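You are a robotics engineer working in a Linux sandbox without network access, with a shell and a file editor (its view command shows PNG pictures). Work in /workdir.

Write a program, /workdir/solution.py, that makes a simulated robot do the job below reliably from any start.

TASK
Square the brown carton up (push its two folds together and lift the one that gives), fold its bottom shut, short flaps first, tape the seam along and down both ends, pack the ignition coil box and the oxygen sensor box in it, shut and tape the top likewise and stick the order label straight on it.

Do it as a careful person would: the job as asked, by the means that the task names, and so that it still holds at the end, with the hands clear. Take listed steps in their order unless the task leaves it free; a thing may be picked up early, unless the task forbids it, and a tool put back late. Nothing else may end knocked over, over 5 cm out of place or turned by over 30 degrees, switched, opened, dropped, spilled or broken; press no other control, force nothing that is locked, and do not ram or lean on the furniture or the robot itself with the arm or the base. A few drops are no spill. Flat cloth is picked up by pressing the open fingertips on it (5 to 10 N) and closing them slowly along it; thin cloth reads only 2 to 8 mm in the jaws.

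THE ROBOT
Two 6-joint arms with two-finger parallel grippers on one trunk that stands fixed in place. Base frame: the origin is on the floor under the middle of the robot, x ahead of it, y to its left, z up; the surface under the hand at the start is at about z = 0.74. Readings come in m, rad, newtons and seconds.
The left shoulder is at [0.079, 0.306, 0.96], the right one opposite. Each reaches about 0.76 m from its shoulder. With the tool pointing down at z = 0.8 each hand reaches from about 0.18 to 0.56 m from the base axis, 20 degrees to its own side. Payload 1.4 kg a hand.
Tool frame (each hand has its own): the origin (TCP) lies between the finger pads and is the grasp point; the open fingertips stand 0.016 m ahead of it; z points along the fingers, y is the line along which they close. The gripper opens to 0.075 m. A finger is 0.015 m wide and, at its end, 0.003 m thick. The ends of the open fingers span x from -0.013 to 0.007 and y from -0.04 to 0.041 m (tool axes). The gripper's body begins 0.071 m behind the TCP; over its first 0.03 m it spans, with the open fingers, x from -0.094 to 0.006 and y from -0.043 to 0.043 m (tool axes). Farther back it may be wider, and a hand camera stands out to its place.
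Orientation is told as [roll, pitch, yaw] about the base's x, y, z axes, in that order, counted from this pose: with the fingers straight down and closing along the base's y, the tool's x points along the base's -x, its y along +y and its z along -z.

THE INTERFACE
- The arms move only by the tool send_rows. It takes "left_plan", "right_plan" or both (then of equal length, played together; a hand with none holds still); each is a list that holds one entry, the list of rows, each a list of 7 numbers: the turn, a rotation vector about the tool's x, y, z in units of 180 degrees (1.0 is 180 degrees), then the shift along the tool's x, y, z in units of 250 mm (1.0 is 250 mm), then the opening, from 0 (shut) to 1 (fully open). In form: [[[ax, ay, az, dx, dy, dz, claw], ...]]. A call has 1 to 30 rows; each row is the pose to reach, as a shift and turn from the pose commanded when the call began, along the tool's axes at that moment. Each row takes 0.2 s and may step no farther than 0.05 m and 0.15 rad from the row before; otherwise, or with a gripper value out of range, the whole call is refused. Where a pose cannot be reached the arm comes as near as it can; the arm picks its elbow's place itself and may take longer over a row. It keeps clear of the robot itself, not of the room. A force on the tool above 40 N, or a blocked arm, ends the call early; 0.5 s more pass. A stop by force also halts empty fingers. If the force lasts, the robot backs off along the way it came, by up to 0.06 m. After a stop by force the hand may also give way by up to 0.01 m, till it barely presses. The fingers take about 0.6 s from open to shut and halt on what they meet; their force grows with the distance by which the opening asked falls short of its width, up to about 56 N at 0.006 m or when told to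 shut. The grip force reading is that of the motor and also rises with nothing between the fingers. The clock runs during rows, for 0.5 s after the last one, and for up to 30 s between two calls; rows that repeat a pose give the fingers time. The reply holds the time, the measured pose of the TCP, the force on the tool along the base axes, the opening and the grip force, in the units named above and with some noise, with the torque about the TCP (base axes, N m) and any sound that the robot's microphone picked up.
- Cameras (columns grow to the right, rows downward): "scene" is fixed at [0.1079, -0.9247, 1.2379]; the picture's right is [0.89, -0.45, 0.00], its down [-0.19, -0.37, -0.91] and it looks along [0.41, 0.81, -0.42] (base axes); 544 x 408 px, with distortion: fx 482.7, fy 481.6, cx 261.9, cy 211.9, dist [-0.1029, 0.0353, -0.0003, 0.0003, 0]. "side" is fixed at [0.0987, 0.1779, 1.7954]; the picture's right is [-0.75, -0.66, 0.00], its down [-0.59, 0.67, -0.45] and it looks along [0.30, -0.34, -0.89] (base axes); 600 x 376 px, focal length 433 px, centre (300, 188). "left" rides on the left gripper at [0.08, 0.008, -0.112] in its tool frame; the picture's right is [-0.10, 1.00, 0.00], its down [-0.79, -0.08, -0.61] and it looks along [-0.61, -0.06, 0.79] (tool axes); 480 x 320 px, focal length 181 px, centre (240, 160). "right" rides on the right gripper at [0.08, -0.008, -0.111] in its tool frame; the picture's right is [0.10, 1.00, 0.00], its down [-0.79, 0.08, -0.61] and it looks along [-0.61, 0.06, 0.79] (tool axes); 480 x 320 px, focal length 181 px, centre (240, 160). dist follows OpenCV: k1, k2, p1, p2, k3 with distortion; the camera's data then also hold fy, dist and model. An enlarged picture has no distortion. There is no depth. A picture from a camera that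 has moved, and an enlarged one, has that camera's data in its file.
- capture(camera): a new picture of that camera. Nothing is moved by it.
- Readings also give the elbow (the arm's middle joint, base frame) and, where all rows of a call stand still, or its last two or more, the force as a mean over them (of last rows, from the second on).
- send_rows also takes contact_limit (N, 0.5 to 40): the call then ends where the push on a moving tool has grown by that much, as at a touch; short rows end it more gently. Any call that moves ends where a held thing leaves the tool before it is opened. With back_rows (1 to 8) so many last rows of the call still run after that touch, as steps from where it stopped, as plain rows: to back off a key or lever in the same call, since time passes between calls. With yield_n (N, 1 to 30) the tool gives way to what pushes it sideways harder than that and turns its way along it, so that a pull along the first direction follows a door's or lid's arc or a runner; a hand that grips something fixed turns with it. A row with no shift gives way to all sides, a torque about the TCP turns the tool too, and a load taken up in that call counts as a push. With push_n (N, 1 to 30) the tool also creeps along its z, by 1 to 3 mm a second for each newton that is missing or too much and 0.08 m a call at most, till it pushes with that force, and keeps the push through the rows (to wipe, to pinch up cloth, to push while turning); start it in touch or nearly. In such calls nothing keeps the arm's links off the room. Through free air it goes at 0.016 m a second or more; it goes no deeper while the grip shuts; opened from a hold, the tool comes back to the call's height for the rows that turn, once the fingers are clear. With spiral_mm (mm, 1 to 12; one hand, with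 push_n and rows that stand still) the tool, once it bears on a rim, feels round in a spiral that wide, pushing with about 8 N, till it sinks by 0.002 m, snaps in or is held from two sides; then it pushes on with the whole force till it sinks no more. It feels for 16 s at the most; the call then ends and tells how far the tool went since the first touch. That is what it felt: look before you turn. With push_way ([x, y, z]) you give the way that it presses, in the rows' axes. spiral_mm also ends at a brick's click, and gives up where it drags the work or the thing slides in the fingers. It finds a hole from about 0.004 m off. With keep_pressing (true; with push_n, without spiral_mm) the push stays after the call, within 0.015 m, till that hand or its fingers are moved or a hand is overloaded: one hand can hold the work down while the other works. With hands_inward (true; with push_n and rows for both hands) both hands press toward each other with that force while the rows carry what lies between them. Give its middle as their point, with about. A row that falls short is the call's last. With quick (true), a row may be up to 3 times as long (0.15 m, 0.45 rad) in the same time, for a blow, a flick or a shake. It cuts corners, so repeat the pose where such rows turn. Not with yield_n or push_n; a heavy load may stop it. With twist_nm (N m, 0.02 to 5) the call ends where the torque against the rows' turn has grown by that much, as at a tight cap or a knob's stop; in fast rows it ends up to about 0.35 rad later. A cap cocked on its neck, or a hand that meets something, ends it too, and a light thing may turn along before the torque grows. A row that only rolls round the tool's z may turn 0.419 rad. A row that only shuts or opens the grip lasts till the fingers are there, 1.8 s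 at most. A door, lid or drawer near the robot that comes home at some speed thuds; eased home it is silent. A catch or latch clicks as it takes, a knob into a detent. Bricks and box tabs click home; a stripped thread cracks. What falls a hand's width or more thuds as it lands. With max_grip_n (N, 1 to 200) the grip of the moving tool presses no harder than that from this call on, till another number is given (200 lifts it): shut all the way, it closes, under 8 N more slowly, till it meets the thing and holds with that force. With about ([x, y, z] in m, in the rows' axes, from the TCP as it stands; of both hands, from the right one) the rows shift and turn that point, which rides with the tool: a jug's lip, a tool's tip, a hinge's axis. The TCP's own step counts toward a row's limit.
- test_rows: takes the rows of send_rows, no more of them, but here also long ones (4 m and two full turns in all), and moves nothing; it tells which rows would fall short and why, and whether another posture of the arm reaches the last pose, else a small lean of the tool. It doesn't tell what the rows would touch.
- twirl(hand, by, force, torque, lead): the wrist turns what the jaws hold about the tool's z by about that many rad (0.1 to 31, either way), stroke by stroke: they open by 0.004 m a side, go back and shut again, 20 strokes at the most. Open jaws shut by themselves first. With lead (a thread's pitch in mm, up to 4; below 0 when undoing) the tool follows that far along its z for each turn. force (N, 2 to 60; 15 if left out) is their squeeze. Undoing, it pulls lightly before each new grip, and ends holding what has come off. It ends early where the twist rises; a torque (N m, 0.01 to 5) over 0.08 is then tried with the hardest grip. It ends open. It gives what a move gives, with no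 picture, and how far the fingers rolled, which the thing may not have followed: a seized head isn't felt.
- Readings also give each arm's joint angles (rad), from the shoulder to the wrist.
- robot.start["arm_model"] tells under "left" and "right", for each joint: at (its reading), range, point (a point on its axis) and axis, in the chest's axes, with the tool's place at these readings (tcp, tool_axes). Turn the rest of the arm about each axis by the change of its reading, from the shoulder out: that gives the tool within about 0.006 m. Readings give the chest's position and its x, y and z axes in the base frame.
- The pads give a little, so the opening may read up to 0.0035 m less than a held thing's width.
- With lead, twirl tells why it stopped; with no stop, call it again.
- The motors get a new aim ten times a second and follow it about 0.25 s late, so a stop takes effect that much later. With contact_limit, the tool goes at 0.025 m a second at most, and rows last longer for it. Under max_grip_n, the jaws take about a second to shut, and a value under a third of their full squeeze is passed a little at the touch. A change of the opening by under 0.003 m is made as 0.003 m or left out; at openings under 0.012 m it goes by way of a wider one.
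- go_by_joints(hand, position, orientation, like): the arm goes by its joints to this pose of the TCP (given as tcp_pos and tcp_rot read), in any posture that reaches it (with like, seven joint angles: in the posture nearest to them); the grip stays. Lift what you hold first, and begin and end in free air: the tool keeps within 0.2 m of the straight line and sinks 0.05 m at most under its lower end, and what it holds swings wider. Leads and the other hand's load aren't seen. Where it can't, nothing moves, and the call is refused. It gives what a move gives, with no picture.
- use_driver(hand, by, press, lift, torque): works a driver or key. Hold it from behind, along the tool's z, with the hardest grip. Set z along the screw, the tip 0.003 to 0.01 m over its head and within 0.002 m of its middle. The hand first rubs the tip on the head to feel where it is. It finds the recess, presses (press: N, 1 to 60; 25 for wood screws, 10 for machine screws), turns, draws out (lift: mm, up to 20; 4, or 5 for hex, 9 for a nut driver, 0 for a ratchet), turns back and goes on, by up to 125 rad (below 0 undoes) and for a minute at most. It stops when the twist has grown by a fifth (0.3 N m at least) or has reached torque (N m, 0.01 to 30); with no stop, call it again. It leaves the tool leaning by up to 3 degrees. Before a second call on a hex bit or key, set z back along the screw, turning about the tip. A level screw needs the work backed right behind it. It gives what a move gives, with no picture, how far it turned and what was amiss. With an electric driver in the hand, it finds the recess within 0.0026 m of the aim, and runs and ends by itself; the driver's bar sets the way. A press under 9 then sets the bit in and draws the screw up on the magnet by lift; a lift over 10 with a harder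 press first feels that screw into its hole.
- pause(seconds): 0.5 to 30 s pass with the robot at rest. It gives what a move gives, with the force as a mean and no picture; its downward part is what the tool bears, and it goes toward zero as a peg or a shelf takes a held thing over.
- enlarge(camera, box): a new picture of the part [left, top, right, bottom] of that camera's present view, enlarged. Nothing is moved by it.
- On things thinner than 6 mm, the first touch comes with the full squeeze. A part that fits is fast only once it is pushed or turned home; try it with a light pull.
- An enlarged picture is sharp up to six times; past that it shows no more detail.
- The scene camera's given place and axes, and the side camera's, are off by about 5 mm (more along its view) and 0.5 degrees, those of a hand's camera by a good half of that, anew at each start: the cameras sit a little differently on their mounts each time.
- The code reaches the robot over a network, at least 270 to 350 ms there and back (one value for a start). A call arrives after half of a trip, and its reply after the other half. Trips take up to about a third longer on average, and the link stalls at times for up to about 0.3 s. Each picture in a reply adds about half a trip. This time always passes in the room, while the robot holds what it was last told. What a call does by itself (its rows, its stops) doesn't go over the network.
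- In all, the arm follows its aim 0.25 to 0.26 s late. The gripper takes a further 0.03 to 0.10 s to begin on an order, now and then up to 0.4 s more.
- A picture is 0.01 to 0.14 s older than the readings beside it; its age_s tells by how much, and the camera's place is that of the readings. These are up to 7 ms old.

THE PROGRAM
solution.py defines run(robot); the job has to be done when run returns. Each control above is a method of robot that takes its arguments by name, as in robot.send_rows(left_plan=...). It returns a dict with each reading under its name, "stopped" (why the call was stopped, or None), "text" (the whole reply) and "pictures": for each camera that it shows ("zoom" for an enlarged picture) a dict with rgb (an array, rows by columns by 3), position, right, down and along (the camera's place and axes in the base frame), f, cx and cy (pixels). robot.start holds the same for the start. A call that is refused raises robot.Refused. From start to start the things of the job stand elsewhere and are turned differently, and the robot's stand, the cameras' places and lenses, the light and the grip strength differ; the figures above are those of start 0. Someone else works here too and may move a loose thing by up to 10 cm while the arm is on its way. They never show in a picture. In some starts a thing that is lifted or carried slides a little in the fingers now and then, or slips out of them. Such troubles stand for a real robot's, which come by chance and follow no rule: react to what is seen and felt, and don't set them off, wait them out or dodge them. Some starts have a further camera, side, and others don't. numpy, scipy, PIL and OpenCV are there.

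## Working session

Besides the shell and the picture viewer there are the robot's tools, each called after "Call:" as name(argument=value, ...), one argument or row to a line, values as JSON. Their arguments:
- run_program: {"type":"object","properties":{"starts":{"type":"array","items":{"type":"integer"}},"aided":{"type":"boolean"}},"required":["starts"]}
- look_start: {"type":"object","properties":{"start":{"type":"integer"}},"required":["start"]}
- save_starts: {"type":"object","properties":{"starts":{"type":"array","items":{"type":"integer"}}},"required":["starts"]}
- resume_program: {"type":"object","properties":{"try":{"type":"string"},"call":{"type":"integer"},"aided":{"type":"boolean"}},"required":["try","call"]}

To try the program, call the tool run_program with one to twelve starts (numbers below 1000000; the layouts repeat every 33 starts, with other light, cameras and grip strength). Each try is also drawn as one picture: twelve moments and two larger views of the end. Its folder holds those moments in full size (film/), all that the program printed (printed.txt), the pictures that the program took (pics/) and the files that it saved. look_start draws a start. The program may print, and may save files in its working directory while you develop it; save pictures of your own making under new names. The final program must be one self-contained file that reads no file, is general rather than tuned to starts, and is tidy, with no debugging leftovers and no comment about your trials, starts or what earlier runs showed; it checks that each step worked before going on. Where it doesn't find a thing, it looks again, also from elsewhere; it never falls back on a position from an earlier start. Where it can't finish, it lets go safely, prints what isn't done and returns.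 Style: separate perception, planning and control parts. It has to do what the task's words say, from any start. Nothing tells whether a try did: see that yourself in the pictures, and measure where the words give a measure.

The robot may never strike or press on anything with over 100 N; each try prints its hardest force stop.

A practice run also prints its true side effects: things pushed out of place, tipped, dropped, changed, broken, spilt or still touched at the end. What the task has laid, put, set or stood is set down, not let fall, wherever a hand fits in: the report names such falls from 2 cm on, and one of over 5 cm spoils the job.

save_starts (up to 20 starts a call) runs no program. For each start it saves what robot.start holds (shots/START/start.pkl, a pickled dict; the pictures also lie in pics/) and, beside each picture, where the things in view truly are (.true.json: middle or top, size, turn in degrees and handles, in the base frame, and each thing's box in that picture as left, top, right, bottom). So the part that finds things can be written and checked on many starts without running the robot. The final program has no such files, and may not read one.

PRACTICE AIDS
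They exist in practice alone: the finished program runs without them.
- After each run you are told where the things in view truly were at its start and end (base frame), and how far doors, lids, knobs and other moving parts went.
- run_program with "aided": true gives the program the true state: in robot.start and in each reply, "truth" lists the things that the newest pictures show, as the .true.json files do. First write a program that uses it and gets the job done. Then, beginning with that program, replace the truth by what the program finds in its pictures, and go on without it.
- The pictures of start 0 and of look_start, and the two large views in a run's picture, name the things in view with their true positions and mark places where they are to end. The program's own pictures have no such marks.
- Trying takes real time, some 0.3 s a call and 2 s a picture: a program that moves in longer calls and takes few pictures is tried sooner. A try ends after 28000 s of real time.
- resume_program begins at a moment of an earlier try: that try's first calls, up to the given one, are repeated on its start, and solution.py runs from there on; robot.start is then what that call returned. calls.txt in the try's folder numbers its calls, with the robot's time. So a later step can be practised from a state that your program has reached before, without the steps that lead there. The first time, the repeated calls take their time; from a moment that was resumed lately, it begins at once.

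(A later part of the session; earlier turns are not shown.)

View /workdir/view/v_0.jpg

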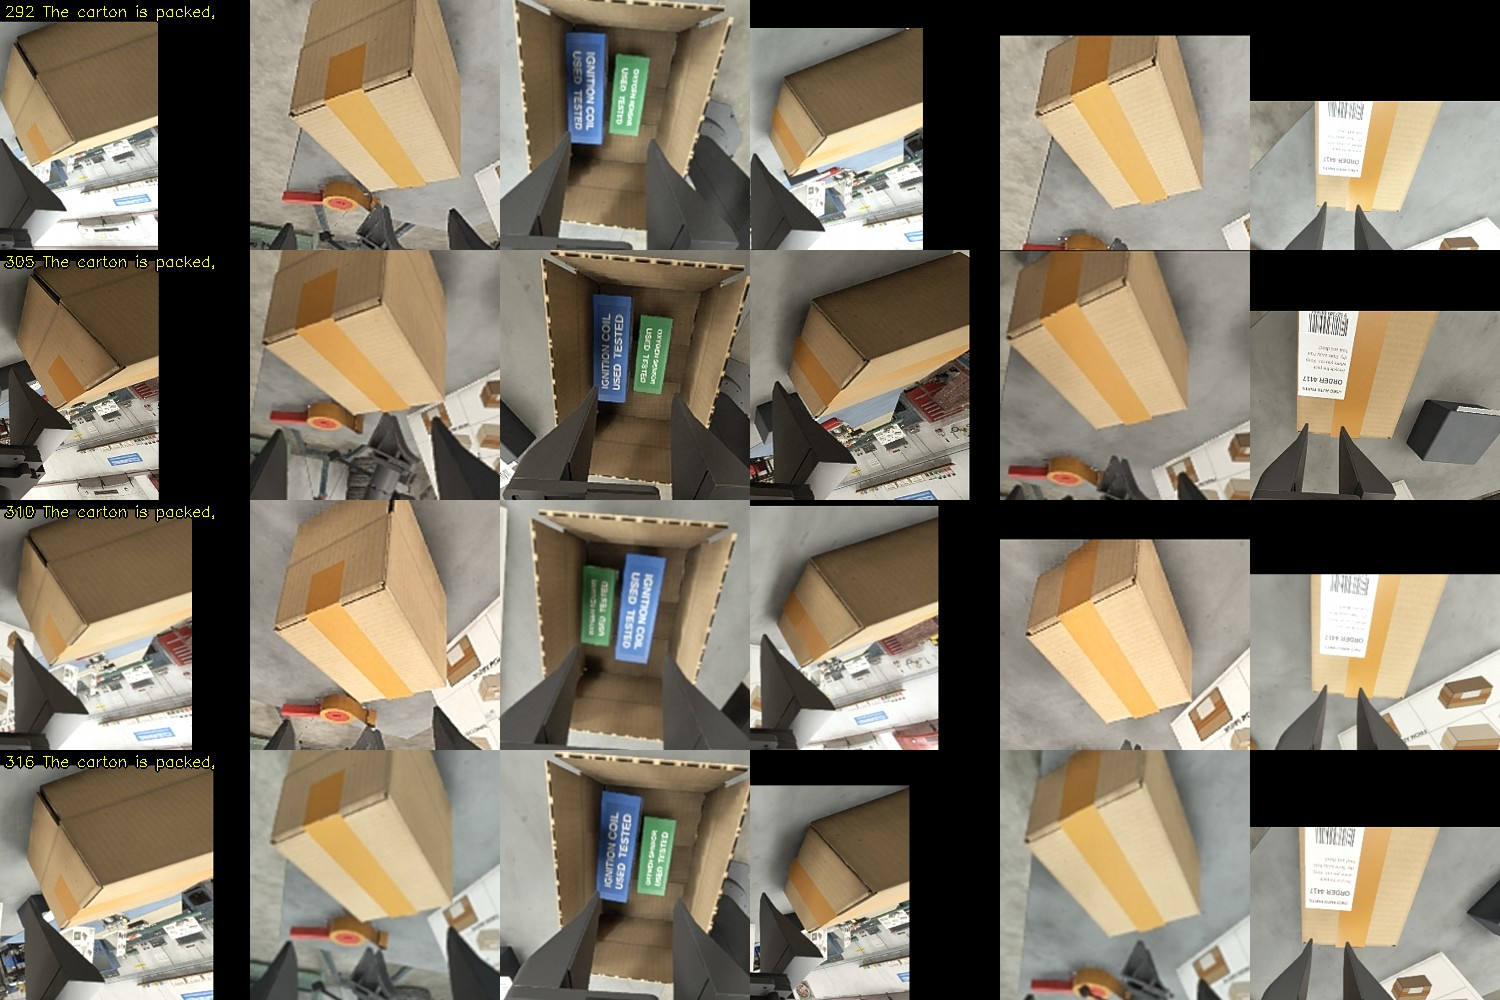

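View /workdir/view/v_1.jpg

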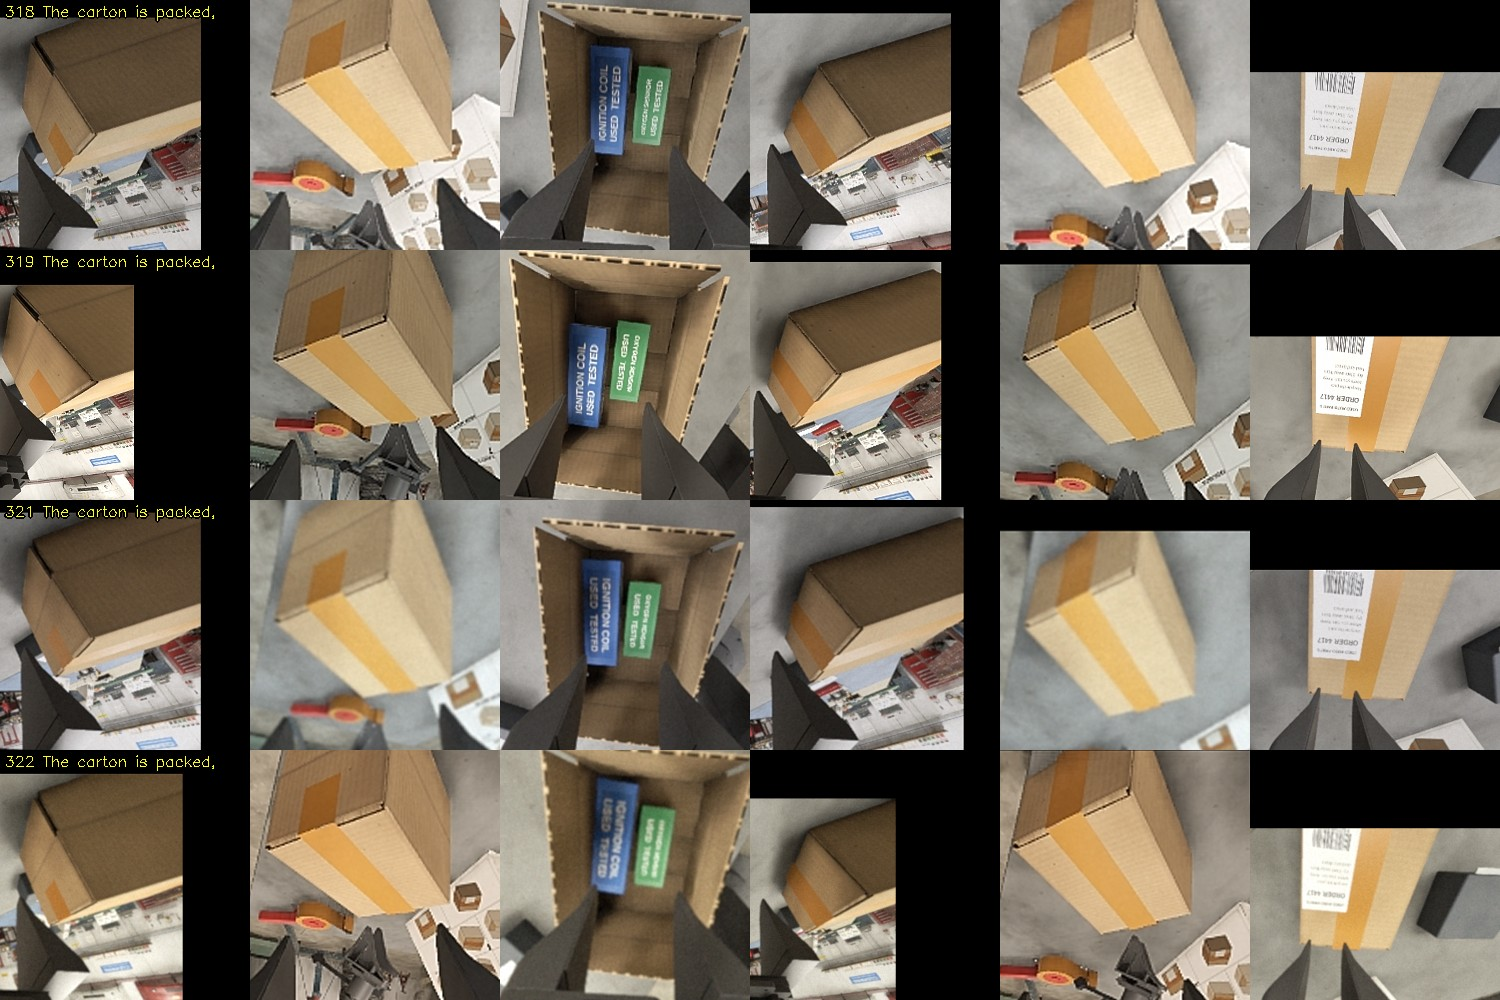

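View /workdir/view/v_2.jpg

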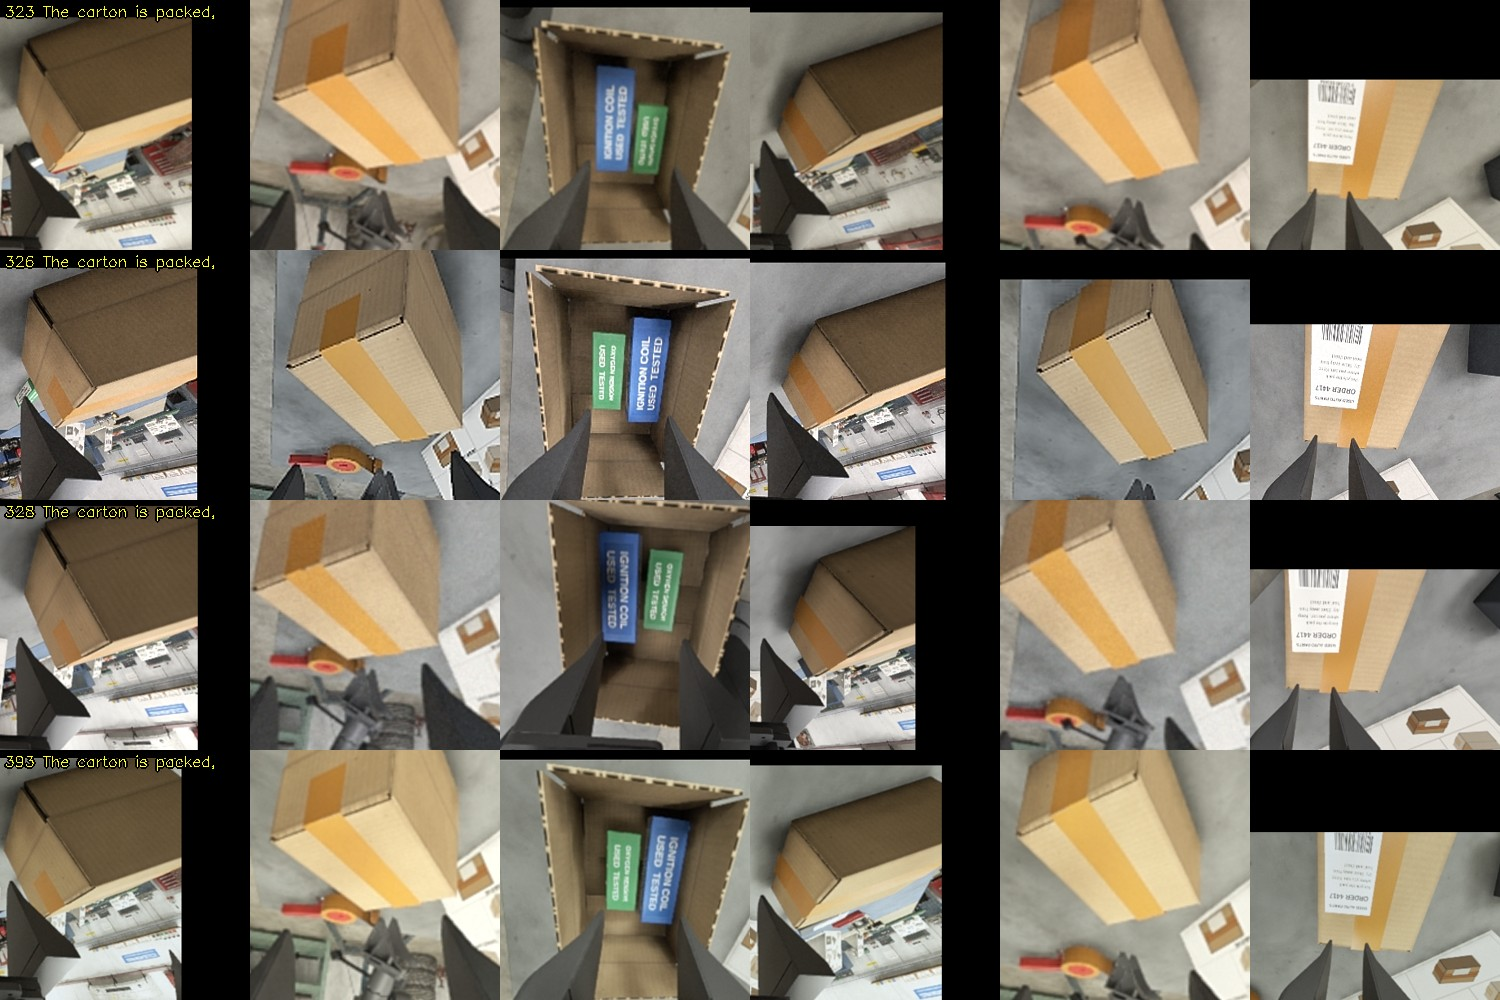

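View /workdir/runs/085_start323/film.png

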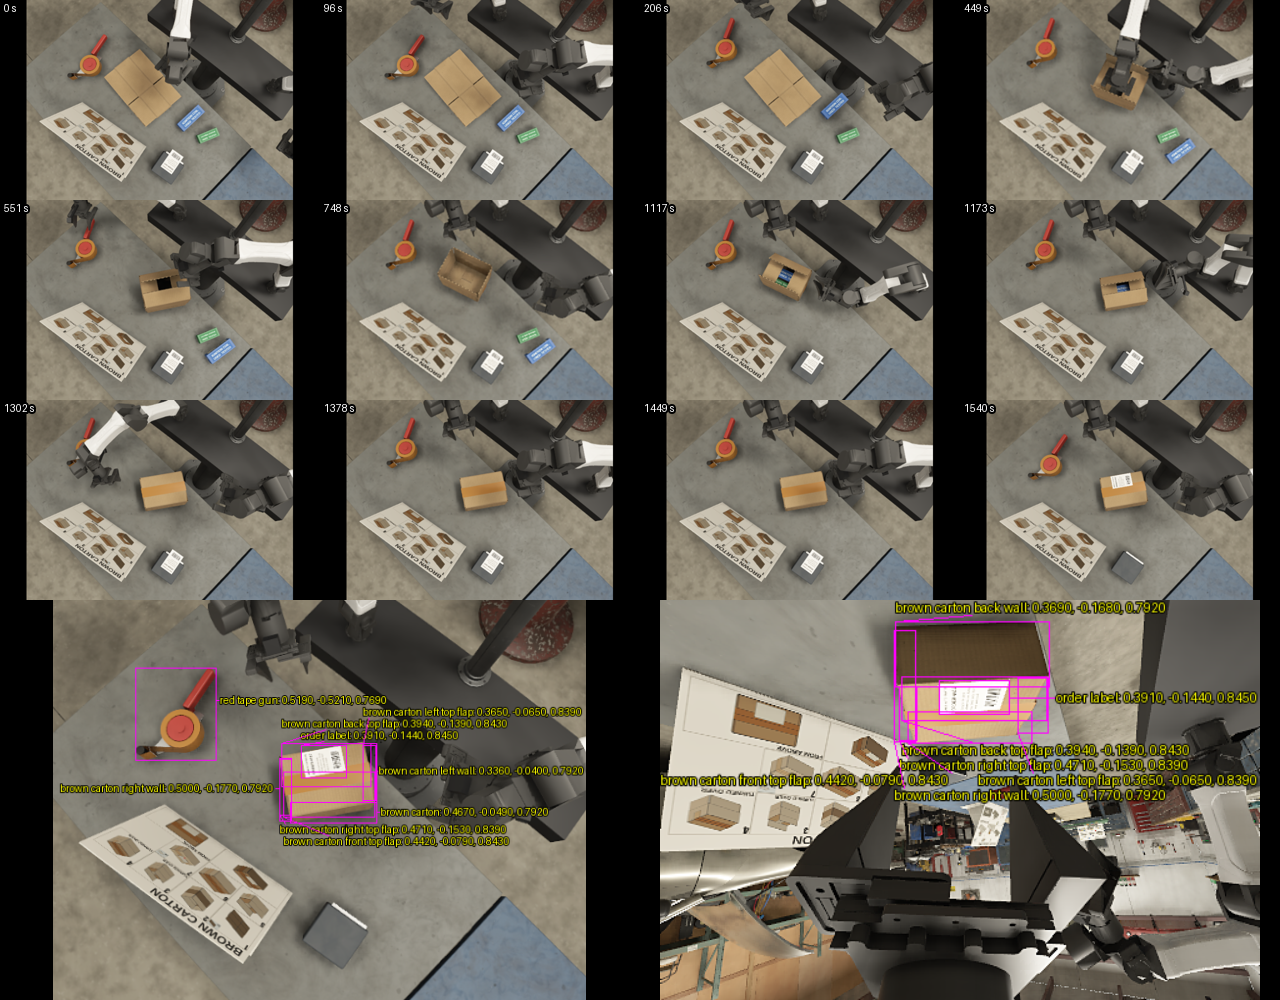

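```bash
cd /workdir && cmp solution.py runs/085_start328/solution.py && echo "delivered file = last run"; grep -nE "^(import|from) " solution.py; echo "--- leftovers:"; grep -niE "open\(|pickle|truth|imwrite|debug|todo|/workdir|trial|start [0-9]" solution.py; echo "--- prints:"; grep -n "print(" solution.py | cut -c1-120; echo "--- events:"; for k in "left the tool" "hand back" "has moved" "not to be seen" "Not done"; do echo "$k: $(cat runs/08[45]_start*/printed.txt | grep -c "$k") in $(grep -l "$k" runs/08[45]_start*/printed.txt | wc -l) tries"; done
```

```text
delivered file = last run
2:import contextlib
3:import itertools
4:import math
6:import cv2
7:import numpy as np
8:from scipy.linalg import block_diag
9:from scipy.spatial.distance import cdist
10:from scipy.spatial.transform import Rotation
--- leftovers:
--- prints:
1692:        print('Trying to %s: %s' % (name, setback))
2328:            print('Not done: the label has stuck askew')
2336:    print('Not done: ' + ', '.join(undone) if undone else 'The carton is packed, taped and labelled.')
--- events:
left the tool: 7 in 6 tries
hand back: 4 in 3 tries
has moved: 1 in 1 tries
not to be seen: 2 in 1 tries
Not done: 0 in 0 tries
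```

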